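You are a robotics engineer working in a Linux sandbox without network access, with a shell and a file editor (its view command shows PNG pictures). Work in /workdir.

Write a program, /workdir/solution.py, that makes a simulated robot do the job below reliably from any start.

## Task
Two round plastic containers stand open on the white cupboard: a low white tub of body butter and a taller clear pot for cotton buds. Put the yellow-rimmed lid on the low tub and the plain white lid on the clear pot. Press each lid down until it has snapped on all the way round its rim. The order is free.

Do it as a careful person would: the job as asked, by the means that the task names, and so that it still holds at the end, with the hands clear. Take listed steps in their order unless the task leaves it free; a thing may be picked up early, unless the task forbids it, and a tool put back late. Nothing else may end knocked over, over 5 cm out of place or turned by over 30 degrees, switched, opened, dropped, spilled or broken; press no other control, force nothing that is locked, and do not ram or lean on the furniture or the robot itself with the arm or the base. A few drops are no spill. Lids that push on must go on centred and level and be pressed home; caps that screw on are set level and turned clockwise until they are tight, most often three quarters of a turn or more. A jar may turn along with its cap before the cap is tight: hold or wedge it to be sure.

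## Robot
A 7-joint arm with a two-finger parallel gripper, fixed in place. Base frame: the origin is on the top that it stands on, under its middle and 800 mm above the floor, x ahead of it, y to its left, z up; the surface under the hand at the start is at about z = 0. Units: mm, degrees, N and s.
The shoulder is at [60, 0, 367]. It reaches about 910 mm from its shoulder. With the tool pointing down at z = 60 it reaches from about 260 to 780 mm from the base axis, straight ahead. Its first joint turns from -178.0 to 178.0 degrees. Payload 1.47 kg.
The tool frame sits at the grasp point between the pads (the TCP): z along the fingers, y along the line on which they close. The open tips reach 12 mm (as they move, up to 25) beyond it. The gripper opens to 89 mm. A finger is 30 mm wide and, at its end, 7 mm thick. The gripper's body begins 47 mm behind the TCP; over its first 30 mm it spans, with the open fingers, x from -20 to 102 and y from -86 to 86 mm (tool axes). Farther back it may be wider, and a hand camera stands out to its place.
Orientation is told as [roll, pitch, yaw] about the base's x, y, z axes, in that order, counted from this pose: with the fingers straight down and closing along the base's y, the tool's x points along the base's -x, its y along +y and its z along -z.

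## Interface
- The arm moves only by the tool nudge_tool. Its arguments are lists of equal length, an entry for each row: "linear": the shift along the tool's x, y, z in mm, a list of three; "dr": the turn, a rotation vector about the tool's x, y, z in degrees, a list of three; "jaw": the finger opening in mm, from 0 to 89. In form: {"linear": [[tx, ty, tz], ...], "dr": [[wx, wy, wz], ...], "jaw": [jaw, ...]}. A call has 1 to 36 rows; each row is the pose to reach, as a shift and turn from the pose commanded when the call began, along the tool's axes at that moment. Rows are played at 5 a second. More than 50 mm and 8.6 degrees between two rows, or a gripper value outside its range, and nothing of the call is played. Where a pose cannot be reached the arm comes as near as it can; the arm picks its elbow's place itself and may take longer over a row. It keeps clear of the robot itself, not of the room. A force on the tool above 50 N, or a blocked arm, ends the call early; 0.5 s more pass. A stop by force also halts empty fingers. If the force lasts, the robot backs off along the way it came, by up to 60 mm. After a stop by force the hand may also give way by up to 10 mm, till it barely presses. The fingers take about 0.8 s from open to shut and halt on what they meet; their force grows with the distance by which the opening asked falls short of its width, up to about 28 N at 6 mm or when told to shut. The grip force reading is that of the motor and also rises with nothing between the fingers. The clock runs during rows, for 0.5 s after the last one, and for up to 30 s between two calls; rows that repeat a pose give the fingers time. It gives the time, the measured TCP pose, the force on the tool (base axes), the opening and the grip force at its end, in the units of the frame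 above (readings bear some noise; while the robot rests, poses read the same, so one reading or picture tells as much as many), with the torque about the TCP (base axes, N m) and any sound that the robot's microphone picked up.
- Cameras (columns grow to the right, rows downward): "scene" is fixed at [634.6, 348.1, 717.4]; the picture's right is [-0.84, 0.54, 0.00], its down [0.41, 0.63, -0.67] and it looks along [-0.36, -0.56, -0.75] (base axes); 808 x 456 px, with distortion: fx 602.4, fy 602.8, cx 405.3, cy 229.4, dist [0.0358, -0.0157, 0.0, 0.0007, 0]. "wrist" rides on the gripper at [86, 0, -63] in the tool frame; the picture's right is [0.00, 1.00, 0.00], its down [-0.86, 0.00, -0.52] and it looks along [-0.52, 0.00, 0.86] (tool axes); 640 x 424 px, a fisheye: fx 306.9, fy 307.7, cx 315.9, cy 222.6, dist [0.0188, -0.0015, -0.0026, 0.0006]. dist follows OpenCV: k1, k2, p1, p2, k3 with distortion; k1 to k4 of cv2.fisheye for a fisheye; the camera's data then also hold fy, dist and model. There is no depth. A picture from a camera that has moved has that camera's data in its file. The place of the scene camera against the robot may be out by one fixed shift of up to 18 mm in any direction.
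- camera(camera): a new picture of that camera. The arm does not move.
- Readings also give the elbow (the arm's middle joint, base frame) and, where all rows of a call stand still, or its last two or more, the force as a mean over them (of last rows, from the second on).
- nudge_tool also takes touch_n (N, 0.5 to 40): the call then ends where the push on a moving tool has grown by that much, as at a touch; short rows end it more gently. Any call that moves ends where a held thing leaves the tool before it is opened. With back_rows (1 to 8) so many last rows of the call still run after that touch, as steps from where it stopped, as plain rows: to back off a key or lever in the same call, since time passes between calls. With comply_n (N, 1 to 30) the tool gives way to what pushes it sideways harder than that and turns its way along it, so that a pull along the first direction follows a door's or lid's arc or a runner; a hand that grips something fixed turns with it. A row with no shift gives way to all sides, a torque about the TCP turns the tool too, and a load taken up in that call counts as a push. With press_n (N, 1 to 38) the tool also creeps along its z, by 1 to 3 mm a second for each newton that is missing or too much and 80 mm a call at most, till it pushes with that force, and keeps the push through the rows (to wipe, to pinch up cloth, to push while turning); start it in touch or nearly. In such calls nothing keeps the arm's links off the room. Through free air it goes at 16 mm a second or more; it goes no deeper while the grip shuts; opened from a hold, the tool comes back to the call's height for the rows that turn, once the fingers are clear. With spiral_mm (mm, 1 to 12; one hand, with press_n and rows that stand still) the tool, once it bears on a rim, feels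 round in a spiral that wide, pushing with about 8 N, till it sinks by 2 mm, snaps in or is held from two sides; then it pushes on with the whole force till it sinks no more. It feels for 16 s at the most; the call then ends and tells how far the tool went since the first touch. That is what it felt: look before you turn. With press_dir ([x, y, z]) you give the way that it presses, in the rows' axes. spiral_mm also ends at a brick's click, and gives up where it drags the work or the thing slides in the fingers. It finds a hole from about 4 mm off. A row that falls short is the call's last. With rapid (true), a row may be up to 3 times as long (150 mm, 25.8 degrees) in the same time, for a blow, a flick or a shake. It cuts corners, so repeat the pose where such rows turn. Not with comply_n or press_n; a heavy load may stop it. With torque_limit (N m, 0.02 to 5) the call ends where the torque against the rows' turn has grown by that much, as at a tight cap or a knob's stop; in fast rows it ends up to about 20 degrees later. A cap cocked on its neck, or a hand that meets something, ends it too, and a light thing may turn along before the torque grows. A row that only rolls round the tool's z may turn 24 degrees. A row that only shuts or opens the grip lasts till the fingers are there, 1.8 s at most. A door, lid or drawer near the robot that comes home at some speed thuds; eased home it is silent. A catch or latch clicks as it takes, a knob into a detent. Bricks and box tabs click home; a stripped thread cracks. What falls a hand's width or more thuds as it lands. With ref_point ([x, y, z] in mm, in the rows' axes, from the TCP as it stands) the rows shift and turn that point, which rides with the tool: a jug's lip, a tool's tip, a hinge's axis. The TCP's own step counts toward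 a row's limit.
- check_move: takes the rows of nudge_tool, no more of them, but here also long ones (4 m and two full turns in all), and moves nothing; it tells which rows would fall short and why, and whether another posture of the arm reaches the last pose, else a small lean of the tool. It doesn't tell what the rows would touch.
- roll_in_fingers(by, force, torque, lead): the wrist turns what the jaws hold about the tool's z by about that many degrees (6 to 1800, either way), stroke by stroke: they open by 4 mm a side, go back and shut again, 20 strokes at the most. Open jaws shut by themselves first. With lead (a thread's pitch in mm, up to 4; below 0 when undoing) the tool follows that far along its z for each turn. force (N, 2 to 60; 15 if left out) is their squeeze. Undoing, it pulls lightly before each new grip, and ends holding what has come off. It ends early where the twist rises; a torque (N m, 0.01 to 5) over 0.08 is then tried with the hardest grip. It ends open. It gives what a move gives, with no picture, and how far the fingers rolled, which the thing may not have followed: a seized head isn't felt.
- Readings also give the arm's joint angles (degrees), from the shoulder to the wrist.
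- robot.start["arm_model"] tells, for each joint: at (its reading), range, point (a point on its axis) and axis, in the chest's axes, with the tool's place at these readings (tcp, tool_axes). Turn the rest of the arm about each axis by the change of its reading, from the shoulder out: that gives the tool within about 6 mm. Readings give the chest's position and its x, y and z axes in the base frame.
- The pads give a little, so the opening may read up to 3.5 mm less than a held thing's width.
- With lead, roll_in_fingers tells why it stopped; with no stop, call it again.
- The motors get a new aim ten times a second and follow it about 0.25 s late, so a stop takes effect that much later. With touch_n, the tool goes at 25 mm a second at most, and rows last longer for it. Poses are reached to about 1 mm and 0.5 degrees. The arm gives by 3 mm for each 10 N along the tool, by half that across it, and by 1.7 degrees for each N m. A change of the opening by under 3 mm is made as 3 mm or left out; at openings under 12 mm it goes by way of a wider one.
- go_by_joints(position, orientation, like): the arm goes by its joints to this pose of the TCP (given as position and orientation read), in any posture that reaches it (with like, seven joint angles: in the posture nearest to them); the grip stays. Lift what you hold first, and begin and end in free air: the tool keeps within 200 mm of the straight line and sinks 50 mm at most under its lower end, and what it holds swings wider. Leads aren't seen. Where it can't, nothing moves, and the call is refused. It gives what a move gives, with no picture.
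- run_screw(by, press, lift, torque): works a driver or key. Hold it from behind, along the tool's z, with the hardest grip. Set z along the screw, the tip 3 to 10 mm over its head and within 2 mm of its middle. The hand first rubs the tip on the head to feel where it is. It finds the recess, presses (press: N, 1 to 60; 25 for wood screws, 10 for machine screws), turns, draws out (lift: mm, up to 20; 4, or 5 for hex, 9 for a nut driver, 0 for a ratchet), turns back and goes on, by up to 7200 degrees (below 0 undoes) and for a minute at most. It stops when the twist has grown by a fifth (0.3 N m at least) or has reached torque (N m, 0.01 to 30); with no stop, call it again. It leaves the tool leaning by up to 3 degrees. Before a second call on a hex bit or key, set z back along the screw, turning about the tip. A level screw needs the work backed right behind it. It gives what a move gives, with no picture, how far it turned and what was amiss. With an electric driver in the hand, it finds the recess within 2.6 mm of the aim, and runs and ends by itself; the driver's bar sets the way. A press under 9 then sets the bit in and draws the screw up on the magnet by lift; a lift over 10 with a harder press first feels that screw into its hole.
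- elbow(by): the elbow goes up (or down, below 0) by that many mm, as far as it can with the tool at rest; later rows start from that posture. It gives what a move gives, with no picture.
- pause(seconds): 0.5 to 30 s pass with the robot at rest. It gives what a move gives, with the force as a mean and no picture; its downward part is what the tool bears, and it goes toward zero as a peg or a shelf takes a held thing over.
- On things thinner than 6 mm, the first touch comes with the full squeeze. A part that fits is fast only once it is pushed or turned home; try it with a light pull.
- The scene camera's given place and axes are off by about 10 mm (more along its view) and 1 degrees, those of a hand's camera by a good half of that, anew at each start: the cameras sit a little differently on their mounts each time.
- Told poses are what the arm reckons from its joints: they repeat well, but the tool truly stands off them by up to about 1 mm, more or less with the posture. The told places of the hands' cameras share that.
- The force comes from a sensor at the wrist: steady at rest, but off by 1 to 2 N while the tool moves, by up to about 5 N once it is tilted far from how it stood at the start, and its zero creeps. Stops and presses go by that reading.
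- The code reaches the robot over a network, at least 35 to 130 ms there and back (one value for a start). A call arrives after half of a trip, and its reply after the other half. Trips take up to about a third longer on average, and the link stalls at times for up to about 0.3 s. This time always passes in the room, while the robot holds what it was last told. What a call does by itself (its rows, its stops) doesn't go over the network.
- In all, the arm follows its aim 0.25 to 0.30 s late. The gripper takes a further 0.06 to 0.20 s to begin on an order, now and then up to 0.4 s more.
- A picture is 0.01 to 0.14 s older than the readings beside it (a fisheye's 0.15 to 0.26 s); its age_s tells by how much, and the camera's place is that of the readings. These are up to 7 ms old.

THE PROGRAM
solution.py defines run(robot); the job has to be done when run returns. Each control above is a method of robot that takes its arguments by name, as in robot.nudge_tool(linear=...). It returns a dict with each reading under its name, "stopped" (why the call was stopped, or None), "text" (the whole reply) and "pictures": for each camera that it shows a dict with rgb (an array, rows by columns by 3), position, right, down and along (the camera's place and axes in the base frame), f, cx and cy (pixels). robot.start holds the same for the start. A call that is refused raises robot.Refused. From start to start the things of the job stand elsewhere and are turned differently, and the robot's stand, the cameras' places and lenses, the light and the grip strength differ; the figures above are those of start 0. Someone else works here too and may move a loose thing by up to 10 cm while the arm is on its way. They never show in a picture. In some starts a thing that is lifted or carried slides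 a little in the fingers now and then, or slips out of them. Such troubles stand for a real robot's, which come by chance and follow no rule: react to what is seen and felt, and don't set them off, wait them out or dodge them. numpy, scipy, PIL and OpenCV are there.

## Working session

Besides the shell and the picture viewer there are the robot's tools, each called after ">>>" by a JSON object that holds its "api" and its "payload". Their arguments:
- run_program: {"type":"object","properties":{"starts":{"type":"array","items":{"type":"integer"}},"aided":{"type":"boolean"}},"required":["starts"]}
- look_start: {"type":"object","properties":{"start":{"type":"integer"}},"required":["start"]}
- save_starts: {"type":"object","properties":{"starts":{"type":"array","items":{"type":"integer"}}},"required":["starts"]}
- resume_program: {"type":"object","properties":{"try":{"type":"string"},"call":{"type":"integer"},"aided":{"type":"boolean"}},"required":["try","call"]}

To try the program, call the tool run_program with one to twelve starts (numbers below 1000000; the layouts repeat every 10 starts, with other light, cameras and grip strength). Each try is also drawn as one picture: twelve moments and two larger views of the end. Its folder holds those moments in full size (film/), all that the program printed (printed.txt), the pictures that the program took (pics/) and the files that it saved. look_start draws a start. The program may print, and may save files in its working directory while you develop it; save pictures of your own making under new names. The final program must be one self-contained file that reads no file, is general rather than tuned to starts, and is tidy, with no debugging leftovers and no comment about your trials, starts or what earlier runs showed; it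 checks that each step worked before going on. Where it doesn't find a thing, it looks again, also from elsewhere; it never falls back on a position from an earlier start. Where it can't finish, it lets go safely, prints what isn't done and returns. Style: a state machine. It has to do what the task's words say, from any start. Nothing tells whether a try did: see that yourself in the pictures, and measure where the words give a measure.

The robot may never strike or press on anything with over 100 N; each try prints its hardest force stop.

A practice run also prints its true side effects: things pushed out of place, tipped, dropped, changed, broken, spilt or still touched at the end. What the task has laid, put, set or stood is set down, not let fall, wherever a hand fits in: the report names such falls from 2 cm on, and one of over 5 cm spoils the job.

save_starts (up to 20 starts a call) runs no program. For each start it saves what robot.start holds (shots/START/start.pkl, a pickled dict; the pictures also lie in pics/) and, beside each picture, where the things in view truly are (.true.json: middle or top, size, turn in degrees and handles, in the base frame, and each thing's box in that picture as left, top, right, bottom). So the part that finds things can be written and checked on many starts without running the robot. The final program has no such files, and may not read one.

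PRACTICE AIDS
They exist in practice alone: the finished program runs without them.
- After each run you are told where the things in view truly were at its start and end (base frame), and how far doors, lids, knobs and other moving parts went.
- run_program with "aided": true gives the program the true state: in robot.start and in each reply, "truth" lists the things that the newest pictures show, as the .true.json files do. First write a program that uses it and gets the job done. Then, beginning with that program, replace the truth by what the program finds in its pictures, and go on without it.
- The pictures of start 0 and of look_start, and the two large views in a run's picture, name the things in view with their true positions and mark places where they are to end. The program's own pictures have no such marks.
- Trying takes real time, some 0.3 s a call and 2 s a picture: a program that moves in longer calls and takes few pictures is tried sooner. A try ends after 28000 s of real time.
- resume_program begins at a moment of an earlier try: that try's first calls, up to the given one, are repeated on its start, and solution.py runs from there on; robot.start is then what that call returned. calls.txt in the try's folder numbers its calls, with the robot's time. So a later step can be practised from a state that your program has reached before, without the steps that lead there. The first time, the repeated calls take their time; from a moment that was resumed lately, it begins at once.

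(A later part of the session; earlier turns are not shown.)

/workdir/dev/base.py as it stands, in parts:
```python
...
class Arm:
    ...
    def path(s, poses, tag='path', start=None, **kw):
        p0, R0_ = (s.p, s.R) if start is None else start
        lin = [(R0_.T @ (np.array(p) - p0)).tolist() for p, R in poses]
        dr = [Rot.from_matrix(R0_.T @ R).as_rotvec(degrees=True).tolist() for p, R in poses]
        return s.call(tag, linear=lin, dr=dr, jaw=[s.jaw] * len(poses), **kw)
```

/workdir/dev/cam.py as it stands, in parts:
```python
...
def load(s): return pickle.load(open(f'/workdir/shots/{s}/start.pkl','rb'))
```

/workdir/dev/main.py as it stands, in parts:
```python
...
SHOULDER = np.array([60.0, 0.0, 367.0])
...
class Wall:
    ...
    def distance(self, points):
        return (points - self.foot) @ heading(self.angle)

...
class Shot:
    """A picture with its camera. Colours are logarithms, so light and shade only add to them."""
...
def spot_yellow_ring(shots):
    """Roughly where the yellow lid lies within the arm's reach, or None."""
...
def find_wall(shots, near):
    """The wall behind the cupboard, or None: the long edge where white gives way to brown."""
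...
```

```bash
cd /workdir; cat dev/shim.py; cat dev/rail.py; cat dev/tr.py; cat dev/ov.py; cat dev/offs.py
```

```text
# ---- development shim: logs every call ----
import pickle as _pickle, sys as _sys, traceback as _tb
_run = run
np.set_printoptions(precision=1, suppress=True, linewidth=200)
_NAMES = ('lid', 'cotton bud pot cap', 'body butter jar', 'cotton bud pot')
class _Spy:
    def __init__(s, robot):
        s._r = robot; s.start = robot.start; s.Refused = robot.Refused; s.log = [('start', {}, robot.start, '')]
    def __getattr__(s, name):
        def call(**kw):
            f = _sys._getframe(1); who = []
            while f and f.f_code.co_name != 'run':
                if f.f_code.co_name not in ('w', 'play', 'follow'): who.append(f.f_code.co_name)
                f = f.f_back
            try:
                r = getattr(s._r, name)(**kw)
            except s.Refused as e:
                print('   .', name, 'REFUSED', str(e)[:200]); raise
            s.log.append((name, kw, {k: v for k, v in r.items()}, '<'.join(who)))
            if name == 'camera':
                print(f'   . #{len(s.log)-1} camera', ' '.join(f"{t['name'][-3:]}{[int(v) for v in t['centre']]}/{t['tilt']}" for t in r.get('truth') or [] if isinstance(t, dict) and t.get('name') in _NAMES))
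            elif 'position' in r:
                print(f"   . #{len(s.log)-1} {(who or [''])[0][:9]:9s} t{r['time']:.0f}", r['position'], r['orientation'], 'F', [round(v, 1) for v in r.get('mean force', r['wrist_force'])], 'w', r['width'], ('STOP ' + r['stopped'][:60]) if r['stopped'] else '', r.get('heard') or '')
            return r
        return call
_states = []
def _wrap_state(name):
    f = getattr(Job, name)
    def w(self):
        print('STATE', name); _states.append(name); return f(self)
    setattr(Job, name, w)
for _n in 'orient survey pick aim seat release inspect press put_down recover give_up'.split(): _wrap_state(_n)
def _wrap_fn(name, show, owner=None):
    f = getattr(owner, name) if owner else globals()[name]
    def w(*a, **k):
        r = f(*a, **k)
        if _sys._getframe(1).f_code.co_name != 'search': print('  ', name, show(r, *a))
        return r
    setattr(owner, name, w) if owner else globals().__setitem__(name, w)
_wrap_fn('locate', lambda r, shots, t, *a: f'{t.name[4:]} {t.centre} sup {r:.2f}')
_wrap_fn('locate_freely', lambda r, shots, t, *a: f'{t.name[4:]} {t.centre} tilt {t.tilt:.1f} sup {r:.2f}')
_wrap_fn('search', lambda r, shots, t, *a: f'{t.name[4:]} {t.centre} sup {support(shots, t) if r else 0:.2f}')
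_wrap_fn('calibrate', lambda r, shots, *a: f'{np.round(shots[0].mount_error, 2).tolist()}')
_wrap_fn('see_held_lid', lambda r, j, shot: f'{r} grip {j.grip} at {j.pair.lid.centre} tilt {j.pair.lid.tilt:.1f} sup {support([shot], j.pair.lid):.2f}', Job)
_wrap_fn('roomiest', lambda r, j, pf, others: f'{r:.0f} wall {j.wall.angle:.1f} room {min(j.wall.room(*p) for p in pf(r)):.0f} things {min([999] + [t.gap(p + HAND_SKIN @ a.T) for p, a in pf(r) for t in others]):.0f}', Job)
def run(robot):
    out = _sys.stdout; _sys.stdout = open('trace.txt', 'w')
    spy = _Spy(robot)
    try:
        _run(spy)
    except Exception:
        _tb.print_exc(file=_sys.stdout)
    finally:
        _pickle.dump(spy.log, open('log.pkl', 'wb'))
        _sys.stdout.close(); _sys.stdout = out
        print(' '.join(s[:4] for s in _states))
        print('\n'.join([l.rstrip()[:120] for l in open('trace.txt') if not l.startswith(('  ', 'STATE'))][-4:]))
import sys,pickle; sys.path.insert(0,'/workdir/dev')
from main import *
np.set_printoptions(precision=1,suppress=True,linewidth=170)
log=pickle.load(open('/workdir/runs/015_start4/log.pkl','rb'))
me=np.array([-2.23,2.38,8.38,-0.1,0.32,-0.02])
S=[Shot(r['pictures']['wrist'],me) for n,kw,r,w in log if n=='camera' and 'wrist' in r['pictures']]
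for name,obs in (('left end',[(0,55,335),(1,21,252),(2,196,261)]),('right end',[(1,383,268),(2,514,318)]),('right rose',[(0,425,345),(1,361,254),(2,505,298)]),('left rose',[(0,88,327),(1,53,244),(2,224,256)])):
    f=least_squares(lambda p: np.concatenate([S[i].project(p[None])[0]-(u,v) for i,u,v in obs]),np.array([300.,-250,500])); print(name,f.x,f.fun)
def fk(model,q):
    R,t=np.eye(3),np.zeros(3); out=[]
    for a,p,ax,v in zip(model['at'],model['point'],model['axis'],q):
        p=np.array(p); Rj=turned(np.array(ax)*(v-a))
        out.append((R@p+t+[0,0,367],R@np.array(ax)))
        t=t+R@(p-Rj@p); R=R@Rj
    return out,R@np.array(model['tcp'])+t+[0,0,367]
B=[];F=[]
for s,foot,ang in ((4,None,90),(5,None,135),(7,None,90)):
    log=pickle.load(open(f'/workdir/runs/014_start{s}/log.pkl','rb')); m=log[0][2]['arm_model']
    lid={4:[450,-150,0],5:[424.3,212.1,0],7:[450,-150,0]}[s]
    for i,(n,kw,r,who) in enumerate(log):
        if 'joint angles' not in r or n=='camera': continue
        J,tcp=fk(m,r['joint angles']); e,ax=J[3]; fa=J[4][1]
        Rw=turned([0,0,90-ang]); tr=lambda p:Rw@(p-lid)+[450,-150,0]
        rec=(tr(e),Rw@np.column_stack([fa,ax,np.cross(fa,ax)]),tr(J[4][0]),s,i)
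        (B if r.get('stopped') and 'blocked' in r['stopped'] else F).append(rec)
pickle.dump((B,F),open('/workdir/dev/blocked.pkl','wb'))
rail=np.array([f.x[1],f.x[2]])
for e,A,w,s,i in B: print(s,i,'elbow',e,'wrist',w,'j4 axis',A[:,1].round(2))
print(A.T@(w-e))
import sys,pickle,re
run=sys.argv[1]; a,b=int(sys.argv[2]),int(sys.argv[3]); joints=len(sys.argv)>4
log=pickle.load(open(f'/workdir/runs/{run}/log.pkl','rb')); n=0
for l in open(f'/workdir/runs/{run}/trace.txt'):
    m=re.match(r'   \. #(\d+)',l)
    if m: n=int(m.group(1))
    if a<=n<=b:
        l=l.rstrip().replace('   . ','').replace('stopped in row','row').replace('the force on the tool changed by as much a','touch').replace(', ',',')
        if m and joints and 'joint angles' in log[n][2]:
            r=log[n][2]; l=re.sub(r' F \[.*?\] w \S+','',l); l=l[:120]+' J'+str([int(v) for v in r['joint angles']]).replace(' ','')+' el'+str([int(v) for v in r['elbow']]).replace(' ','')
        if joints and ('camera' in l or l.startswith('   search')): continue
        print(l[:190])
import sys,pickle; sys.path.insert(0,'/workdir/dev')
from main import *
def overlay(shot,things,crop=130,zoom=3):
    img=shot.lens['rgb'].copy(); c=shot.project(things[0].centre[None])[0].astype(int)
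    img=cv2.resize(img,None,fx=zoom,fy=zoom,interpolation=cv2.INTER_CUBIC)
    for t in things:
        pts,pix,n,w,off=edges_near(shot,t,2.5)
        for p,ww,o in zip(shot.project(t.placed(pts)),w,off):
            cv2.circle(img,tuple(((p+0.5)*zoom-0.5).round().astype(int)),1,(0,255,0) if ww>0.5 and abs(o)<1.2 else (255,0,0),-1)
    img=cv2.copyMakeBorder(img,crop*zoom,crop*zoom,crop*zoom,crop*zoom,cv2.BORDER_CONSTANT)
    return img[c[1]*zoom:(c[1]+2*crop)*zoom,c[0]*zoom:(c[0]+2*crop)*zoom]
def save(ims,cols,out='/workdir/dev/v.png'):
    while len(ims)%cols: ims.append(np.zeros_like(ims[0]))
    cv2.imwrite(out,np.vstack([np.hstack(ims[i:i+cols]) for i in range(0,len(ims),cols)])[...,::-1])
import sys,pickle,glob,time; sys.path.insert(0,'/workdir/dev')
from main import *
np.set_printoptions(precision=1,suppress=True,linewidth=170)
N=('lid','body butter jar','cotton bud pot cap','cotton bud pot')
class R:
    Refused=KeyError
    def camera(s,camera): return s.r
for run in sorted(glob.glob('/workdir/runs/01[12]_*')):
    log=pickle.load(open(run+'/log.pkl','rb')); r=R(); r.start=log[0][2]; j=Job(r); tr={}
    j.middle=spot_yellow_ring([Shot(p) for p in r.start['pictures'].values()]); j.wall=find_wall([Shot(p) for p in r.start['pictures'].values()],j.middle)
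    for name,kw,rep,who in log:
        for t in rep.get('truth') or []:
            if isinstance(t,dict): tr[t['name']]=t
        if name=='camera':
            r.r=rep; j.views.append(j.hand.look())
            if len(j.views)==4: break
        else: j.hand.note(rep)
    j.pair=j.pairs[0]; t0=time.time(); ok=j.find_things()
    print(run[-8:],ok,'%.1fs'%(time.time()-t0),[ (t.centre-np.array(tr[n]['centre'])*FLAT).round(1).tolist()+[round(float(support(j.views,t)),2)] if t.centre is not None else None for n,t in zip(N,[t for p in j.pairs for t in (p.lid,p.box)])])
```

```bash
cd /workdir; sed -n 275,530p dev/main.py
```

```text
    away = np.arange(-60.0, 560.0, 4.0)
    along = np.arange(-400.0, 401.0, 20.0)
    gaps = (2, 4, 8, 14)

    def edge_at(angle):
        points = near - away[:, None, None] * heading(angle) + along[:, None] * heading(angle + 90)
        length = np.zeros(len(away))
        for shot in shots:
            pixels = shot.project(points)
            warmth, seen = sample(shot.warmth, pixels), sample(shot.clear, pixels) > 0.99
            for gap in gaps:
                both = np.roll(seen, -gap, 0) & np.roll(seen, gap, 0)
                rise = np.roll(warmth, -gap, 0) - np.roll(warmth, gap, 0)
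                length += (np.clip((rise - 0.28) / 0.12, 0, 1) * both).sum(1) * 20.0 / len(gaps)
        length[:max(gaps)] = length[-max(gaps):] = 0
        return length.max() / len(shots), angle, away[length.argmax()]

    rough = max(map(edge_at, np.arange(0.0, 360.0, 3.0)))[1]
    length, angle, distance = max(map(edge_at, rough + np.arange(-3.0, 3.1, 0.5)))
    return Wall(angle, near - distance * heading(angle)) if length > 90 else None


def edges_near(shot, thing, reach):
    """For the outline's points in view: the pixel, normal, weight and offset of the nearest edge."""
    points, along, look = thing.outline(shot.origin)
    pixels, ahead, outside = (shot.project(thing.placed(p)) for p in (points, points + 0.1 * along, points * [1.01, 1.01, 1]))
    sideways = (ahead - pixels) / np.linalg.norm(ahead - pixels, axis=1, keepdims=True)
    normal = sideways @ [[0, 1], [-1, 0]]
    normal *= np.sign((normal * (outside - pixels)).sum(1, keepdims=True))
    run = np.arange(-reach - 1.0, reach + 1.1, 0.5)
    lines = pixels[:, None] + run[:, None] * normal[:, None]
    profile = np.stack([sum(sample(image, lines + k * sideways[:, None]) for k in (-1.5, 0, 1.5)) / 3
                        for image in (shot.light, shot.warmth)], -1)
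    change = profile[:, 2:] - profile[:, :-2]
    slope = np.where(look.any(1)[:, None], np.maximum((change * look[:, None]).sum(2), 0), np.linalg.norm(change, axis=2))
    left, middle, right = slope[:, :-2], slope[:, 1:-1], slope[:, 2:]
    peaks = middle * (middle >= left) * (middle > right)
    best = np.argmax(np.sqrt(peaks) * np.exp(-0.5 * (run[2:-2] / reach) ** 2), axis=1)
    a, b, c, strength = (v[np.arange(len(best)), best] for v in (left, middle, right, peaks))
    offset = run[2:-2][best] + 0.25 * (a - c) / np.minimum(a - 2 * b + c, -1e-9) * (strength > 0)
    weight = strength**2 / (strength**2 + 0.02**2)
    seen = sample(shot.clear, lines[:, [0, len(run) // 2, -1]]).min(1) > 0.99
    return [v[seen] for v in (points, pixels + offset[:, None] * normal, normal, weight, offset)]


def support(shots, thing):
    """The share of the thing's outline in view that lies on an edge."""
    found = [edges_near(shot, thing, 2.5) for shot in shots]
    hits = np.concatenate([weight * (np.abs(offset) < 1.2) for *_, weight, offset in found])
    return hits.sum() / max(len(hits), 30 * len(shots))


def fit(shots, things, apply, spread, reaches):
    """Finds and applies the changes, each of about its `spread` at most, that lay outlines on edges."""
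    change = np.zeros(len(spread))
    for reach in reaches:
        apply(change)
        matches = [(shot, thing, edges_near(shot, thing, reach)) for shot in shots for thing in things]

        def misfit(trial):
            apply(trial)
            parts = [((shot.project(thing.placed(points)) - pixels) * normal).sum(1) * weight
                     for shot, thing, (points, pixels, normal, weight, _) in matches]
            return np.concatenate(parts + [0.3 * trial / spread])

        change = least_squares(misfit, change, loss='cauchy', f_scale=reach / 4, max_nfev=8).x
    apply(change)
    return change


def locate(shots, thing, reaches=(5, 3, 2, 1.5)):
    """Refines the place of a thing at its known height, and gives its support."""
    centre = thing.centre

    def apply(change):
        thing.centre = centre + [*change, 0.0]

    fit(shots, [thing], apply, np.full(2, 10.0), reaches)
    return support(shots, thing)


def locate_freely(shots, thing):
    """Refines the place, height and tilt of a thing, and gives its support."""
    centre, axes = thing.centre, thing.axes

    def apply(change):
        thing.centre, thing.axes = centre + change[:3], turned([*change[3:], 0.0]) @ axes

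    fit(shots, [thing], apply, np.full(5, 6.0), (8, 5, 3, 2, 1.5))
    return support(shots, thing)


def calibrate(shots, things, reaches=(3, 2, 1.5)):
    """Refines the hand camera's seat on its mount together with the places of the things."""
    mount_error = shots[0].mount_error
    centres, mount = [thing.centre for thing in things], mount_error.copy()

    def apply(change):
        mount_error[:] = mount + change[:6]
        for thing, centre, shift in zip(things, centres, change[6:].reshape(-1, 2)):
            thing.centre = centre + [*shift, 0.0]

    fit(shots, things, apply, np.array([4.0] * 3 + [0.6] * 3 + [10.0] * 2 * len(things)), reaches)


def ring_score(shots, grid, radius):
    """For each point of a level grid: how well the edges round it form a circle of this radius."""
    step = grid[1, 0, 0] - grid[0, 0, 0]
    run = np.arange(-round(radius / step) - 4, round(radius / step) + 5) * step
    offset = run[:, None] + 1j * run
    ring = np.exp(-0.5 * ((np.abs(offset) - radius) / step) ** 2)
    ring /= ring.sum()
    edges, views = 0.0, 0.0
    for shot in shots:
        pixels = shot.project(grid)
        seen = cv2.erode((sample(shot.clear, pixels) > 0.99).astype(np.float32), np.ones((3, 3), np.uint8))
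        slopes = [dx + 1j * dy for dx, dy in (np.gradient(sample(image, pixels)) for image in (shot.light, shot.warmth))]
        edges = edges + seen * sum(s**2 for s in slopes) / (sum(np.abs(s)**2 for s in slopes) + 0.025**2)
        views = views + seen
    total = fftconvolve(edges, ring * np.exp(-2j * np.angle(offset)), 'same').real
    return total / np.maximum(fftconvolve(views, ring, 'same'), 0.5 * len(shots))


def search(shots, thing, around, heights, taken):
    """Looks for a thing at these heights, away from the places `taken`. Tells whether it is there."""
    grid = plane(around, 360, 2.0, 0.0)
    circles = (thing.foot, thing.shoulder) if thing.height > 20 else (thing.shoulder,)
    found = []
    for z in heights:
        score = sum(ring_score(shots, grid + (z + up) * UP, radius) for radius, up, _ in circles)
        for place in taken:
            score[np.linalg.norm(grid - place * FLAT, axis=2) < 55] = -1
        for _ in range(4):
            place = grid.reshape(-1, 3)[score.argmax()]
            score[np.linalg.norm(grid - place, axis=2) < 12] = -1
            thing.centre, thing.axes = place + z * UP, np.eye(3)
            found.append((locate(shots, thing, (4, 2, 1.5)), thing.centre))
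    best, centre = max(found, key=lambda entry: entry[0])
    thing.centre = centre if best > thing.proof else None
    return thing.centre is not None


# ---------------------------------------------------------------- moving

class Hindered(Exception):
    """A move did not go as planned."""


class Hand:
    """The arm and its gripper, driven in the base frame."""

    def __init__(self, robot):
        self.robot = robot
        self.jaw = OPEN
        self.mount_error = np.zeros(6)
        self.heard_snap = False
        self.note(robot.start)

    def note(self, reply):
        self.position = np.array(reply['position'], float)
        self.axes = Rotation.from_euler('xyz', reply['orientation'], degrees=True).as_matrix() @ TOOL_DOWN
        self.width = reply['width']
        self.wrist_roll = reply['joint angles'][-1]
        self.stopped = reply.get('stopped')
        self.heard_snap |= 'snap' in str(reply.get('heard'))

    @property
    def pose(self):
        return self.position, self.axes

    def play(self, poses, **options):
        """Goes through these poses. Tells whether it came to their end without a stop."""
        for first in range(0, len(poses), 36):
            rows = poses[first:first + 36]
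            self.note(self.robot.nudge_tool(linear=[(self.axes.T @ (p - self.position)).tolist() for p, _ in rows],
                                            dr=[turn_between(self.axes, a).tolist() for _, a in rows],
                                            jaw=[self.jaw] * len(rows), **options))
            if self.stopped:
                return False
        return True

    def follow(self, poses, **options):
        """Goes through poses in free air and comes to rest."""
        if not self.play(poses + poses[-1:] * 2, **options):
            raise Hindered(self.stopped)

    def descend(self, position, axes):
        self.follow(glide(self.pose, (position, axes), 5.0), touch_n=GUARD_N)
        if np.linalg.norm(self.position - position) > 4.0:
            raise Hindered('the place is out of reach')

    def feel_down(self, distance, step=0.8):
        """Sinks slowly. Tells whether it touched something on the way."""
        return not self.play(glide(self.pose, (self.position - distance * UP, self.axes), step), touch_n=2.5)

    def rise(self, distance):
        self.follow(glide(self.pose, (self.position + distance * UP, self.axes), 15.0))

    def set_jaw(self, opening):
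        self.jaw = opening
        self.play([self.pose])

    def push_down(self, force):
        """Presses down and lets off again, on a slant that makes up for the arm's outward give."""
        way = -UP - GIVE_SLANT * heading(azimuth(self.position))
        way /= np.linalg.norm(way)
        self.play([self.pose] * 8, press_n=force, press_dir=(self.axes.T @ way).tolist())
        self.follow(glide(self.pose, (self.position - (0.6 * force + 5.0) * way, self.axes), 4.0))

    def raise_elbow(self, position, facing):
        """Goes to a pose by the joints, so as to work on with the elbow up and the wrist unwound."""
        orientation = Rotation.from_matrix(tool_axes(facing) @ TOOL_DOWN).as_euler('xyz', degrees=True)
        like = [azimuth(position), -10, 0, 135, 0, 55, float(wrap(azimuth(position) - facing))]
        self.note(self.robot.go_by_joints(position=position.tolist(), orientation=orientation.tolist(), like=like))

    def look(self, margin=12):
        """A shot of the hand camera, with the fingers left out."""
        shot = Shot(self.robot.camera(camera='wrist')['pictures']['wrist'], self.mount_error)
        for side in (-1, 1):
            shot = shot.without(self.position + finger_corners(self.width + 3.0, side) @ self.axes.T, margin)
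        return shot


# ---------------------------------------------------------------- the job

class Job:
    """A state machine: each state is a method that gives the name of the next state."""

    def __init__(self, robot):
        self.robot = robot
        self.hand = Hand(robot)
        self.pairs = make_pairs()
        self.waiting = list(self.pairs)
        self.pair = None
        self.begun = {}
        self.wall = None
        self.middle = None   # of the work area
        self.ahead = None    # the facing from which the hand turns to either side
        self.facing = None
        self.views = []      # the shots of the last survey
        self.spots = []      # places known to be on the cupboard's top
        self.grip = None     # the held lid's shift, roll and pitch in the tool's axes
        self.misses = 0

    def run(self):
        state = 'orient'
        while state != 'report':
            self.begun[state] = self.begun.get(state, 0) + 1
            if self.begun[state] > PATIENCE.get(state, math.inf):
                state = 'give_up'
            try:
                state = getattr(self, state)()
            except (Hindered, self.robot.Refused) as trouble:
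                print(f'Hindered in step {state}: {trouble}')
                state = 'report' if self.pair is None else 'recover'
        self.report()
```

```bash
cd /workdir; python3 - <<'E'
import pickle,numpy as np
log=pickle.load(open('runs/013_start0/log.pkl','rb'))
s=log[0][2]
for k,v in s.items():
    if k not in('pictures','truth'): print(k,':',str(v)[:1200])
print()
for n,kw,r,w in log[1:4]:
    print(n,{k:str(v)[:100] for k,v in kw.items()},{k:str(v)[:300] for k,v in r.items() if k not in ('pictures','truth')})
E
cat dev/e8.py
```

```text
stopped : None
text : time: 0.0
position: [382.0, -16.1, 377.6]
orientation: [-0.1, 0.0, 0.1]
wrist_force: [0.0, 0.0, 0.0]
ft_torque: [0.0, 0.0, 0.0]
width: 88.8
grasp_force: 0.1
joint angles: [-74.7, -56.2, 48.6, 133.6, 38.5, 90.8, 138.0]
elbow: [39.1, 227.0, 558.9]
chest position: [-0.2, -0.0, 367.0]
chest axes: [[1.0, 0.0, 0.0], [0.0, 1.0, 0.0], [0.0, 0.0, 1.0]]
time : 0.0
position : [382.0, -16.1, 377.6]
orientation : [-0.1, 0.0, 0.1]
wrist_force : [0.0, 0.0, 0.0]
ft_torque : [0.0, 0.0, 0.0]
width : 88.8
grasp_force : 0.1
joint angles : [-74.7, -56.2, 48.6, 133.6, 38.5, 90.8, 138.0]
elbow : [39.1, 227.0, 558.9]
chest position : [-0.2, -0.0, 367.0]
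chest axes : [[1.0, 0.0, 0.0], [0.0, 1.0, 0.0], [0.0, 0.0, 1.0]]
arm_model : {'at': [-74.69, -56.22, 48.55, 133.64, 38.48, 90.8, 138.04], 'range': [[-175.0, 175.0], [-116.0, 118.0], [-175.0, 175.0], [-3.0, 181.0], [-175.0, 175.0], [-95.0, 178.0], [-175.0, 175.0]], 'point': [[60.0, 0.0, 0.0], [60.0, 0.0, 0.0], [-4.3, 234.9, 162.9], [38.8, 226.7, 191.8], [325.5, 34.8, 257.4], [325.5, 34.8, 257.4], [382.0, -16.0, 160.4]], 'axis': [[0.0, 0.0, 1.0], [0.9645, 0.264, 0.0], [-0.2195, 0.8017, 0.556], [0.5284, 0.5767, -0.6231], [0.7449, -0.667, 0.0144], [0.6671, 0.745, -0.0012], [-0.0004, -0.0012, -1.0]], 'slides': [False, False, False, False, False, False, False], 'tcp': [382.0, -16.2, 10.6], 'tool_axes': [[-1.0, -0.002, 0.0004], [-0.002, 1.0, -0.0012], [-0.0004, -0.0012, -1.0]]}

go_by_joints {'position': '[305.10501841272026, 29.26395881187571, 290.0]', 'orientation': '[0.0, 0.0, -61.000000000000036]', 'like': '[6.80851731259114, -10, 0, 135, 0, 55, -112.19148268740884]'} {'stopped': 'None', 'text': 'time: 6.0\nposition: [305.0, 29.5, 290.1]\norientation: [0.0, 0.2, -61.0]\nwrist_force: [0.2, -0.4, 0.1]\nft_torque: [0.06, 0.02, 0.0]\nwidth: 88.8\ngrasp_force: 0.1\njoint angles: [8.2, -45.6, -1.4, 160.3, -0.9, 65.4, -111.4]\nelbow: [-111.1, -25.8, 609.0]\nchest position: [-0.2, -0.0, 367.0]\nchest axes: [[', 'time': '6.0', 'position': '[305.0, 29.5, 290.1]', 'orientation': '[0.0, 0.2, -61.0]', 'wrist_force': '[0.2, -0.4, 0.1]', 'ft_torque': '[0.06, 0.02, 0.0]', 'width': '88.8', 'grasp_force': '0.1', 'joint angles': '[8.2, -45.6, -1.4, 160.3, -0.9, 65.4, -111.4]', 'elbow': '[-111.1, -25.8, 609.0]', 'chest position': '[-0.2, -0.0, 367.0]', 'chest axes': '[[1.0, 0.0, 0.0], [0.0, 1.0, 0.0], [0.0, 0.0, 1.0]]'}
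nudge_tool {'linear': '[[-0.00034906514152245263, -2.168404344971502e-20, 0.09999939076580178], [-0.25770770883492355, -0.0', 'dr': '[[0.0, 0.0, 0.0], [-7.663359204769135e-17, -0.1999999999999999, 4.8133675244560556e-14], [-6.8494704', 'jaw': '[89.0, 89.0, 89.0, 89.0, 89.0]'} {'stopped': 'None', 'text': 'time: 7.6\nposition: [305.7, 29.0, 290.1]\norientation: [0.3, -0.2, -61.1]\nwrist_force: [0.2, 0.1, 0.2]\nmean force: [0.08, -0.02, 0.3]\nft_torque: [0.0, 0.03, 0.0]\nwidth: 88.8\ngrasp_force: 0.0\njoint angles: [8.1, -45.8, -1.2, 160.5, -1.1, 65.0, -111.2]\nelbow: [-111.8, -26.1, 608.9]\njoints allow a turn ', 'time': '7.6', 'position': '[305.7, 29.0, 290.1]', 'orientation': '[0.3, -0.2, -61.1]', 'wrist_force': '[0.2, 0.1, 0.2]', 'mean force': '[0.08, -0.02, 0.3]', 'ft_torque': '[0.0, 0.03, 0.0]', 'width': '88.8', 'grasp_force': '0.0', 'joint angles': '[8.1, -45.8, -1.2, 160.5, -1.1, 65.0, -111.2]', 'elbow': '[-111.8, -26.1, 608.9]', "joints allow a turn about the tool's z of": '[100.0, -130.0]', 'chest position': '[-0.2, -0.0, 367.0]', 'chest axes': '[[1.0, 0.0, 0.0], [0.0, 1.0, 0.0], [0.0, 0.0, 1.0]]'}
camera {'camera': 'wrist'} {'stopped': 'None', 'text': 'taken', 'taken': ''}

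def run(robot):
    job = Job(robot); hand = job.hand
    shots = [Shot(p) for p in robot.start['pictures'].values()]
    job.middle = spot_yellow_ring(shots); job.wall = find_wall(shots, job.middle); job.ahead = job.wall.angle
    def show(tag, r=None):
        r = r or robot.log[-1][2]; e = np.array(r['elbow']) - SHOULDER; az = azimuth(hand.position)
        print('  ', tag, hand.position, 'fwd %.0f lat %.0f z %.0f' % (e @ heading(az), e @ heading(az + 90), e[2]), [int(v) for v in r['joint angles']], hand.stopped or '')
    show('start')
    position, facing = job.viewpoint(0, 340, -10)
    az = azimuth(position)
    like = [az + 90, 25, -90, 135, 25, 55, float(wrap(az - facing)) - 25] if az < 30 else [az - 90, -25, 90, 135, 25, 55, float(wrap(az - facing)) - 25]
    hand.note(robot.go_by_joints(position=position.tolist(), orientation=Rotation.from_matrix(tool_axes(facing) @ TOOL_DOWN).as_euler('xyz', degrees=True).tolist(), like=like)); show('joints')
    for rep in range(2):
        for v in ((-40, 340, 10), (100, 340, -45), (100, 230, 10), (-40, 230, -45)):
            p, f = job.viewpoint(*v); job.travel(p, tool_axes(f)); show('view')
    job.travel(job.middle + 170 * UP, tool_axes(job.ahead - 20)); show('over lid')
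    for by in (-20, 20):
        hand.note(robot.elbow(by=by)); show(f'elbow {by}')
    hand.descend(job.middle + 40 * UP, hand.axes); show('down')
    for along, out in ((170, 65), (-130, 90), (170, 300), (-130, 280)):
        p, f = job.viewpoint(along, out, -25); job.travel(p * FLAT + 170 * UP, tool_axes(f)); show('over')
        hand.descend(p * FLAT + (64 if out < 100 else 125) * UP, hand.axes); show('down')
```

View /workdir/start0/pics/000_scene.png

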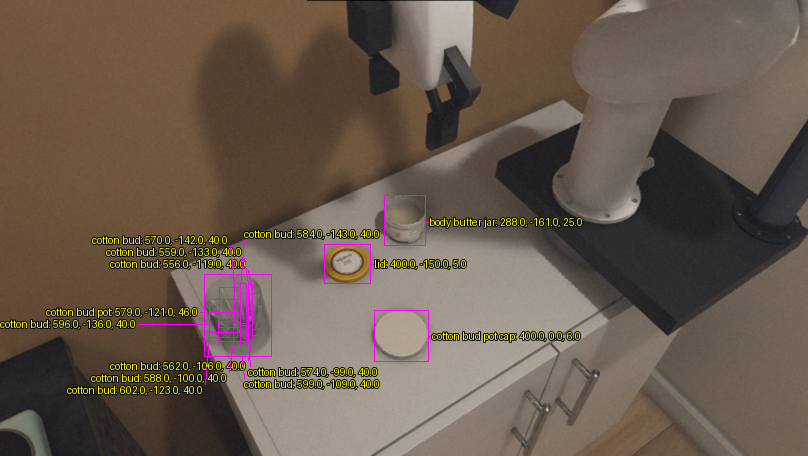

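```bash
cd /workdir; sed -n 530,566p dev/main.py; ls shots; python3 - <<'E'
import json,glob,pickle,sys
sys.path.insert(0,'dev')
from main import *
for s in range(10):
    d=pickle.load(open(f'shots/{s}/start.pkl','rb'))
    tr={}
    for f in glob.glob(f'shots/{s}/pics/*.true.json'):
        t=json.load(open(f))
        t=t if isinstance(t,list) else t.get('things',t)
        for e in t:
            if isinstance(e,dict): tr[e['name']]=e
    shots=[Shot(p) for p in d['pictures'].values()]
    m=spot_yellow_ring(shots); w=find_wall(shots,m)
    print(s,'wall',w.angle,'sh dist %.0f'%w.distance(SHOULDER),{n[-7:]:(tr[n]['centre'][:2],int(w.distance(np.array(tr[n]['centre'])))) for n in ('lid','cotton bud pot cap','body butter jar','cotton bud pot') if n in tr}, d['position'],d['joint angles'])
E
```

```text
        self.report()

    # ------------------------------------------------------------ states

    def orient(self):
        """Finds the yellow lid and the wall, and brings the arm into its working posture."""
        hand = self.hand
        shots = [Shot(picture) for picture in self.robot.start['pictures'].values()]
        for _ in range(4):
            self.middle = spot_yellow_ring(shots)
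            self.wall = None if self.middle is None else find_wall(shots, self.middle)
            if self.wall:
                break
            hand.follow(glide(hand.pose, (hand.position, hand.axes @ turned(-math.copysign(90, hand.wrist_roll) * UP)), 30))
            shots = [hand.look(), Shot(self.robot.camera(camera='scene')['pictures']['scene'])]
        else:
            print('The yellow-rimmed lid on the cupboard was not found.')
            return 'report'
        self.ahead = azimuth(self.middle) + np.clip(wrap(self.wall.angle - azimuth(self.middle)), -120, 120)
        hand.raise_elbow(*self.viewpoint(*SURVEY_VIEWS[0]))
        return 'next_lid'

    def next_lid(self):
        self.begun, self.misses = {}, 0
        self.pair = self.waiting.pop(0) if self.waiting else None
        return 'survey' if self.pair else 'report'

    def survey(self):
        """Finds all things afresh, from several places, and from further ones if one is missing."""
        self.views = []
        for views in (SURVEY_VIEWS, FURTHER_VIEWS):
            for view in views:
                position, facing = self.viewpoint(*view)
                self.travel(position, tool_axes(facing))
                self.views.append(self.look_past_lid())
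                if not self.spots:
                    self.wall = find_wall(self.views, self.middle) or self.wall
0
1
10
11
12
13
14
15
16
17
18
19
2
20
21
22
23
24
25
26
27
28
29
3
30
31
32
33
34
35
36
37
38
39
4
5
6
7
8
9
0 wall 95.5 sh dist 341 {'lid': ([400.0, -150.0], 158), 'pot cap': ([400.0, 0.0], 308), 'ter jar': ([288.0, -161.0], 158), 'bud pot': ([579.0, -121.0], 170)} [382.0, -16.1, 377.6] [-74.7, -56.2, 48.6, 133.6, 38.5, 90.8, 138.0]
1 wall 92.0 sh dist 310 {'ter jar': ([643.0, -125.0], 164), 'bud pot': ([554.0, -22.0], 270)} [429.9, 304.5, 371.6] [33.0, 0.3, 6.5, 109.2, 0.0, 70.4, -140.5]
2 wall 91.0 sh dist 286 {'lid': ([400.0, -150.0], 129), 'pot cap': ([400.0, 0.0], 279), 'ter jar': ([525.0, -106.0], 171), 'bud pot': ([545.0, -7.0], 270)} [545.5, -62.3, 277.9] [27.1, 8.1, -35.7, 117.2, 5.7, 56.3, 168.5]
3 wall 91.5 sh dist 295 {'lid': ([450.0, -150.0], 134), 'pot cap': ([450.0, 0.0], 284), 'ter jar': ([361.0, -88.0], 198), 'bud pot': ([602.0, -115.0], 165)} [279.1, -157.5, 285.1] [-49.9, -40.1, 13.3, 157.5, 9.6, 62.2, 135.9]
4 wall 93.5 sh dist 319 {'lid': ([450.0, -150.0], 145), 'pot cap': ([450.0, 0.0], 295), 'ter jar': ([583.0, -44.0], 243), 'bud pot': ([345.0, -5.0], 296)} [457.9, -68.8, 315.3] [-98.0, -53.3, 68.9, 127.4, 49.0, 82.4, 130.4]
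5 wall 135.0 sh dist 259 {'lid': ([424.0, 212.0], 151), 'pot cap': ([318.0, 318.0], 301), 'ter jar': ([552.0, 318.0], 135), 'bud pot': ([362.0, 447.0], 361)} [250.3, 326.8, 343.8] [51.4, -18.4, 7.5, 132.7, 2.6, 65.6, -122.5]
6 wall 93.0 sh dist 248 {'lid': ([450.0, -100.0], 128), 'pot cap': ([450.0, 50.0], 277), 'ter jar': ([619.0, 102.0], 321), 'bud pot': ([644.0, 2.0], 219)} [462.2, -23.0, 268.5] [86.9, 56.8, -105.5, 131.6, 55.3, 78.7, 134.1]
7 wall 92.0 sh dist 309 {'lid': ([450.0, -150.0], 145), 'pot cap': ([450.0, 0.0], 295), 'ter jar': ([585.0, -226.0], 65), 'bud pot': ([612.0, 69.0], 359)} [442.9, -135.6, 282.0] [-107.4, -50.9, 73.5, 130.5, 50.1, 76.0, 121.3]
8 wall 90.0 sh dist 308 {'lid': ([400.0, -150.0], 158), 'pot cap': ([400.0, 0.0], 308), 'ter jar': ([579.0, -166.0], 142), 'bud pot': ([496.0, 62.0], 370)} [387.6, 58.4, 374.0] [60.0, -38.5, -38.9, 134.7, -23.5, 78.2, -146.9]
9 wall 91.0 sh dist 286 {'lid': ([400.0, -150.0], 129), 'pot cap': ([400.0, 0.0], 279), 'ter jar': ([548.0, -118.0], 159), 'bud pot': ([507.0, 31.0], 308)} [356.4, -165.0, 348.4] [-59.8, -29.7, 26.2, 138.2, 13.5, 69.6, 138.5]
```

```bash
cd /workdir; cat runs/016_start6/trace.txt | grep -v '^   \.' | head -40; python3 dev/tr.py 014_start7 0 45 j | head -70
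```

```text
   start [462.2 -23.  268.5] fwd 51 lat 237 z 172 [86, 56, -105, 131, 55, 78, 134] 
   joints [441.6 111.9 289.7] fwd 2 lat 115 z 275 [129, 25, -117, 134, 26, 60, -87] 
   view [402.  109.  290.2] fwd -32 lat 130 z 266 [139, 31, -127, 140, 27, 63, -108] 
   view [541.9 117.2 290.9] fwd 93 lat 101 z 264 [82, 23, -76, 113, 26, 62, -53] 
   view [546.7   7.1 290.1] fwd 82 lat 57 z 281 [64, 13, -67, 116, 14, 59, -112] 
   view [407.3  -1.  289.9] fwd -48 lat -116 z 270 [50, -31, -46, 143, -25, 61, -27] 
   view [402.3 110.  289.5] fwd -36 lat -111 z 274 [70, -28, -48, 141, -24, 61, -64] 
   view [541.7 116.8 289.6] fwd 90 lat 51 z 279 [69, 13, -59, 114, 13, 59, -44] 
   view [547.4   7.4 290.6] fwd 81 lat 38 z 284 [54, 9, -56, 116, 9, 58, -108] 
   view [407.5  -0.6 290. ] fwd -51 lat -99 z 276 [44, -28, -41, 143, -21, 60, -30] 
   over lid [452.5 -84.1 170.2] fwd 69 lat 35 z 287 [52, 7, -64, 142, 12, 34, -94] 
   elbow -20 [452.  -84.1 169.9] fwd 69 lat 108 z 269 [69, 21, -80, 140, 34, 40, -110] 
   elbow 20 [452.1 -83.8 169.9] fwd 69 lat 59 z 284 [62, 11, -73, 142, 19, 36, -99] 
   down [452.3 -85.   39.6] fwd 170 lat 109 z 219 [29, 33, -33, 137, 54, 22, -125] 
   over [ 625.3 -152.9  170.9] fwd 202 lat 110 z 189 [23, 43, -47, 97, 36, 56, -105] 
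   down [ 626.9 -154.6   64.6] fwd 237 lat 115 z 139 [17, 54, -38, 95, 44, 46, -109] 
   over [ 324.6 -145.8  169.5] fwd -22 lat 101 z 279 [99, 24, -122, 160, 34, 38, -121] 
Traceback (most recent call last):
  File "solution.py", line 946, in run
    _run(spy)
    ~~~~^^^^^
  File "solution.py", line 894, in run
    hand.descend(p * FLAT + (64 if out < 100 else 125) * UP, hand.axes); show('down')
    ~~~~~~~~~~~~^^^^^^^^^^^^^^^^^^^^^^^^^^^^^^^^^^^^^^^^^^^^^^^^^^^^^^^
  File "solution.py", line 462, in descend
    self.follow(glide(self.pose, (position, axes), 5.0), touch_n=GUARD_N)
    ~~~~~~~~~~~^^^^^^^^^^^^^^^^^^^^^^^^^^^^^^^^^^^^^^^^^^^^^^^^^^^^^^^^^^
  File "solution.py", line 459, in follow
    raise Hindered(self.stopped)
<run_path>.Hindered: stopped in row 16: the arm was blocked (forearm on something outside); the commanded pose is now the measured one
STATE orient
#1 raise_elb t6 [350.7,40.6,290.4] [0.0,-0.3,-63.2] J[9,-33,-1,153,0,60,-108] el[-57,-19,640]
STATE survey
#2 travel    t7 [351.2,40.7,289.2] [-0.1,0.2,-62.8] J[9,-33,-1,153,0,60,-108] el[-55,-19,641]
#4 travel    t10 [550.1,39.2,290.3] [-0.2,0.2,-122.8] J[2,6,2,115,0,58,-52] el[144,6,653]
#6 travel    t14 [546.9,-61.0,290.2] [0.0,-0.1,-63.2] J[-6,6,0,116,0,57,-123] el[142,-10,653]
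#8 travel    t18 [357.1,-63.2,289.8] [0.1,-0.2,-123.1] J[-13,-31,1,151,0,59,-69] el[-43,25,644]
   calibrate [-0.31,0.9,12.08,0.09,0.3,0.32]
   calibrate [0.46,1.09,12.22,0.15,0.16,0.3]
STATE pick
   roomiest 92 wall 90.5 room 86 things 42
#10 travel    t24 [450.3,-146.2,169.9] [0.0,-7.8,-88.0] J[-14,4,-3,141,-13,31,-98] el[132,-23,655]
   locate yellow-rimmed lid [ 450.8 -150.8    0. ] sup 0.99
#12 descend   t30 [451.2,-148.2,44.0] [0.1,-7.8,-88.0] J[-12,27,-7,139,-20,11,-91] el[235,-47,603]
   locate yellow-rimmed lid [ 451.3 -151.1    0. ] sup 0.76
   calibrate [-0.91,0.75,12.47,0.13,0.38,0.34]
   locate yellow-rimmed lid [ 450.4 -150.7    0. ] sup 0.85
#14 descend   t32 [450.0,-148.0,21.4] [0.0,-7.8,-88.0] J[-11,31,-8,138,-21,7,-90] el[252,-48,589]
#15 set_jaw   t34 [450.1,-148.0,21.5] [0.1,-7.8,-88.0] J[-11,31,-8,138,-21,7,-90] el[252,-48,589]
#16 rise      t35 [449.9,-147.6,33.6] [0.0,-7.8,-88.0] J[-12,29,-8,139,-21,9,-90] el[242,-48,596]
STATE aim
   roomiest 92 wall 90.5 room 9 things 115
#17 travel    t39 [585.3,-224.5,170.0] [0.0,-7.8,-88.0] J[-19,28,-1,106,-9,42,-106] el[234,-64,600]
   see_held_lid True grip [ 0.2 -0.1 21.6 -0.   7.6] at [ 585.3 -227.3  148.5] tilt 0.2 sup 0.74
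   locate low tub [ 585.  -226.6    0. ] sup 0.61
#19 descend   t45 [585.1,-223.5,99.0] [0.0,-7.8,-88.0] J[-19,36,-2,107,-10,33,-104] el[263,-73,571]
   see_held_lid True grip [-0.   0.2 22.   0.   7.6] at [ 585.4 -226.5   77.2] tilt 0.2 sup 0.74
   locate low tub [ 584.8 -226.5    0. ] sup 0.53
STATE seat
#21 descend   t48 [584.3,-215.8,83.8] [0.0,-19.1,-88.1] J[-6,38,-12,110,-22,27,-88] el[279,-37,564]
#22 seat      t51 [584.8,-220.2,73.4] [0.1,-19.7,-87.7] J[-6,40,-13,110,-23,26,-87] el[285,-37,559]
#23 seat      t53 [590.3,-216.0,71.9] [0.5,-8.9,-87.0] STOP row 8: the arm was blocked (forearm on something J[-18,40,-1,106,-13,29,-101] el[275,-75,557]
   see_held_lid True grip [ 0.1  0.3 21.4 -0.2  7.6] at [ 591.  -219.2   50.7] tilt 1.5 sup 0.72
#25 rise      t56 [589.3,-217.9,101.0] [0.4,-8.9,-87.2] J[-19,36,-1,107,-13,33,-102] el[262,-71,572]
STATE aim
   roomiest 92 wall 90.5 room 9 things 115
#26 travel    t58 [584.7,-223.5,170.0] [-0.3,-7.5,-87.9] J[-21,28,0,106,-10,42,-105] el[233,-66,599]
   see_held_lid True grip [ 0.1  0.2 21.3 -0.2  7.5] at [ 584.9 -226.2  148.9] tilt 0.1 sup 0.74
   locate low tub [ 589.2 -223.5    0. ] sup 0.65
#28 descend   t64 [588.9,-221.2,98.2] [-0.3,-7.5,-87.9] J[-20,37,0,105,-12,34,-103] el[264,-78,567]
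   see_held_lid True grip [-0.1  0.3 21.4 -0.2  7.5] at [ 589.2 -224.1   77. ] tilt 0.1 sup 0.75
   locate low tub [ 589.5 -223.4    0. ] sup 0.65
STATE seat
#30 descend   t66 [589.0,-212.2,84.7] [-0.2,-19.6,-88.1] J[-7,38,-11,109,-24,29,-86] el[280,-38,564]
#31 seat      t69 [589.6,-217.3,72.8] [-0.2,-19.6,-88.2] J[-7,40,-11,108,-24,27,-86] el[286,-41,556]
#32 seat      t72 [594.6,-213.0,71.5] [0.5,-9.5,-87.0] STOP row 8: the arm was blocked (forearm on something J[-14,40,-5,106,-10,29,-103] el[282,-63,555]
   see_held_lid True grip [ 0.2 -0.  21.4 -0.2  7.6] at [ 595.  -216.3   50.3] tilt 2.1 sup 0.73
#34 rise      t75 [594.7,-213.1,101.8] [0.5,-9.5,-87.0] J[-15,36,-5,106,-10,32,-103] el[267,-61,571]
STATE aim
   roomiest 92 wall 90.5 room 12 things 116
#35 travel    t77 [589.7,-220.1,170.4] [-0.3,-7.3,-88.0] J[-17,29,-3,105,-7,43,-107] el[239,-58,597]
   see_held_lid True grip [ 0.   0.1 21.7 -0.2  7.5] at [ 589.8 -222.8  148.8] tilt 0.2 sup 0.74
   locate low tub [ 593.7 -221.8    0. ] sup 0.64
#37 descend   t83 [593.4,-220.1,98.0] [0.0,-7.6,-88.1] J[-17,37,-3,105,-8,34,-105] el[270,-68,566]
   see_held_lid True grip [-0.1  0.1 21.6 -0.2  7.5] at [ 593.6 -223.1   76.6] tilt 0.2 sup 0.75
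   locate low tub [ 593.9 -221.8    0. ] sup 0.52
STATE seat
#39 descend   t85 [593.5,-210.4,84.0] [-0.3,-19.6,-87.6] J[-3,39,-14,108,-20,28,-89] el[284,-27,560]
#40 seat      t87 [593.9,-215.9,73.1] [-0.3,-19.6,-88.2] J[-4,41,-14,107,-20,27,-89] el[290,-31,553]
#41 seat      t90 [598.3,-215.2,70.5] [0.2,-7.4,-87.2] J[-18,41,-2,104,-10,31,-104] el[281,-75,551]
#42 feel_down t92 [601.1,-216.8,70.8] [0.7,-7.8,-87.2] STOP row 8: the arm was blocked (forearm on something J[-18,41,-2,103,-10,31,-104] el[281,-75,550]
   see_held_lid True grip [ 0.1  0.2 21.2 -0.3  7.6] at [ 601.7 -219.5   49.8] tilt 1.0 sup 0.75
#44 rise      t95 [600.6,-217.9,100.3] [0.6,-7.8,-87.3] J[-18,38,-2,104,-10,34,-104] el[269,-72,566]
STATE put_down
   roomiest 92 wall 90.5 room 86 things 42
#45 travel    t98 [450.0,-148.3,169.4] [-0.5,-7.4,-88.1] J[-17,5,-1,141,-13,32,-99] el[134,-23,654]
```

```bash
cd /workdir; python3 dev/tr.py 013_start0 17 62 | cut -c1-170; python3 - <<'E'
import pickle,glob,collections
c=collections.Counter()
for f in glob.glob('runs/*/log.pkl'):
    try: log=pickle.load(open(f,'rb'))
    except Exception as e: continue
    for e in log:
        r=[x for x in e if isinstance(x,dict) and 'text' in x]
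        if r and r[0].get('heard'): c[str(r[0]['heard'])]+=1
print(c)
E
```

```text
#17 travel    t40 [288.4,-162.0,170.0] [0.0,0.0,-91.3] F [-0.1,0.0,-0.1] w 70.3
#18 camera jar[288,-161,25]/0 pot[579,-121,46]/0 lid[288,-160,155]/0 cap[400,0,6]/0
   see_held_lid True grip [ 0.4  0.5 19.8 -0.3 -0.1] at [ 288.9 -161.6  150.2] tilt 0.3 sup 0.75
   locate low tub [ 288.9 -161.7    0. ] sup 0.62
#19 descend   t44 [288.1,-162.0,96.8] [-0.1,0.1,-90.7] F [0.0,-0.1,-0.1] w 70.3
#20 camera jar[288,-161,25]/0 pot[579,-121,46]/0 lid[288,-161,82]/0 cap[400,0,6]/0
   see_held_lid True grip [ 0.6  0.5 19.6 -0.3 -0.1] at [ 288.6 -161.4   77.2] tilt 0.2 sup 0.77
   locate low tub [ 288.8 -161.1    0. ] sup 0.66
STATE seat
#21 descend   t46 [289.3,-153.9,83.1] [-0.5,-11.9,-90.9] F [-0.1,0.0,0.1] w 70.3
#22 seat      t49 [288.0,-159.4,72.5] [-0.5,-11.9,-91.0] F [0.4,0.1,0.0] w 70.3
#23 seat      t51 [288.3,-164.4,65.8] [-0.2,0.5,-90.9] F [0.2,0.2,0.4] w 70.3
#24 feel_down t53 [288.2,-165.3,64.5] [-0.2,0.4,-90.9] F [-0.4,0.1,-0.2] w 70.3 STOP row 4: touch
#25 camera jar[288,-163,25]/0 pot[579,-121,46]/0 lid[288,-163,50]/0 cap[400,0,6]/0
   see_held_lid True grip [ 0.7  0.2 19.7 -0.3 -0. ] at [ 288.3 -164.4   44.8] tilt 0.4 sup 0.77
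STATE release
#26 set_jaw   t54 [288.2,-165.3,64.4] [-0.2,0.4,-90.9] F [-0.3,0.0,0.1] w 88.8
STATE inspect
   roomiest 89 wall 90.0 room 40 things 113
#27 travel    t57 [288.2,-163.7,169.9] [0.0,0.0,-91.2] F [-0.0,0.0,-0.1] w 88.8
#28 camera jar[288,-163,25]/0 pot[579,-121,46]/0 lid[288,-163,49]/0 cap[400,0,6]/0
#29 descend   t60 [288.6,-164.1,114.5] [0.0,0.0,-91.2] F [-0.1,-0.2,0.3] w 88.8
#30 camera jar[288,-163,25]/0 pot[579,-121,46]/0 lid[288,-163,49]/0 cap[400,0,6]/0
   locate_freely yellow-rimmed lid [ 288.4 -163.1   46.1] tilt 1.2 sup 0.95
STATE press
#31 set_jaw   t62 [288.7,-164.2,114.5] [0.0,0.0,-91.2] F [-0.2,-0.1,0.4] w 0.0
#32 descend   t64 [288.5,-162.9,85.7] [0.0,0.0,-90.7] F [-0.0,-0.1,0.5] w 0.0
#33 feel_down t67 [288.8,-163.6,78.7] [0.0,-0.1,-90.7] F [0.1,-0.1,1.4] w 0.0 STOP row 8: touch snap
#34 push_down t69 [290.0,-164.7,78.5] [0.1,-0.2,-90.6] F [-2.2,1.9,18.1] w 0.0
#35 rise      t70 [287.8,-163.7,97.0] [0.0,0.0,-90.7] F [-0.1,-0.2,0.1] w 0.0
#36 descend   t72 [288.8,-145.0,85.3] [0.0,-0.1,-91.2] F [0.1,-0.3,-0.0] w 0.0
#37 feel_down t74 [289.3,-145.2,78.9] [0.0,-0.1,-91.2] F [0.9,-0.4,0.8] w 0.0 STOP row 8: touch
#38 push_down t77 [291.7,-146.4,78.6] [0.3,-0.4,-91.1] F [-0.7,0.1,16.4] w 0.0
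#39 rise      t78 [289.7,-145.1,96.9] [0.0,-0.1,-91.2] F [-0.3,-0.4,0.2] w 0.0
#40 descend   t80 [270.0,-163.0,85.9] [0.0,-0.1,-91.2] F [0.1,-0.1,-0.0] w 0.0
#41 feel_down t82 [270.4,-162.7,79.0] [0.0,-0.1,-91.2] F [0.4,0.2,1.3] w 0.0 STOP row 8: touch
#42 push_down t85 [270.7,-163.5,78.4] [0.0,-0.1,-91.2] F [-1.5,0.8,16.5] w 0.0
#43 rise      t86 [270.2,-162.6,98.9] [0.0,-0.1,-91.2] F [-0.3,-0.3,0.1] w 0.0
#44 descend   t88 [287.8,-181.3,85.6] [0.0,-0.2,-90.8] F [0.0,-0.5,-0.1] w 0.0
#45 feel_down t90 [288.3,-181.1,78.9] [0.0,-0.2,-90.7] F [0.2,-0.7,0.7] w 0.0 STOP row 8: touch
#46 push_down t93 [289.3,-181.6,78.6] [0.0,-0.2,-90.7] F [-2.5,1.4,18.2] w 0.0
#47 rise      t94 [288.3,-181.2,97.1] [0.0,-0.2,-90.7] F [0.2,-0.4,-0.1] w 0.0
#48 descend   t96 [306.0,-163.5,86.5] [0.2,0.3,-90.7] F [-0.1,-0.3,0.1] w 0.0
#49 feel_down t99 [306.1,-163.3,79.0] [0.2,0.2,-90.8] F [-0.2,-0.3,0.3] w 0.0 STOP row 8: touch
#50 push_down t101 [309.0,-165.5,78.3] [0.2,-0.1,-91.1] F [-1.3,1.0,18.2] w 0.0
#51 rise      t102 [305.8,-163.4,95.5] [0.0,0.2,-91.1] F [0.0,-0.1,0.2] w 0.0
#52 rise      t104 [306.1,-163.2,115.6] [0.0,0.2,-91.1] F [-0.2,-0.2,0.1] w 0.0
#53 set_jaw   t105 [306.1,-163.2,115.5] [0.0,0.2,-91.1] F [-0.1,-0.4,-0.1] w 88.4
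STATE inspect
   roomiest 89 wall 90.0 room 41 things 112
#54 travel    t107 [289.0,-163.2,170.5] [0.1,0.1,-91.0] F [-0.1,-0.3,0.2] w 88.4
#55 camera jar[294,-166,25]/0 pot[579,-121,46]/0 lid[294,-167,49]/0 cap[400,0,6]/0
#56 descend   t110 [288.0,-163.3,115.3] [0.1,0.1,-91.0] F [0.2,-0.5,-0.1] w 88.4
#57 camera jar[294,-166,25]/0 pot[579,-121,46]/0 lid[294,-167,49]/0 cap[400,0,6]/0
   locate_freely yellow-rimmed lid [ 295.3 -166.    46.1] tilt 1.0 sup 0.95
#58 rise      t112 [287.8,-162.9,170.2] [0.1,0.1,-91.0] F [-0.2,-0.2,0.1] w 88.4
STATE survey
#59 travel    t117 [318.2,56.0,289.4] [-0.1,-0.1,-61.1] F [-0.3,-0.4,0.4] w 88.4
#60 camera jar[294,-166,25]/0 pot[579,-121,46]/0 cap[400,0,6]/0 lid[294,-167,49]/0
#61 travel    t120 [507.7,57.0,290.2] [-0.2,-0.2,-120.6] F [-0.1,-0.1,-0.3] w 88.4
#62 camera jar[294,-166,25]/0 pot[579,-121,46]/0 cap[400,0,6]/0 lid[294,-167,49]/0
Counter({'snap': 6, 'thud': 2})
```

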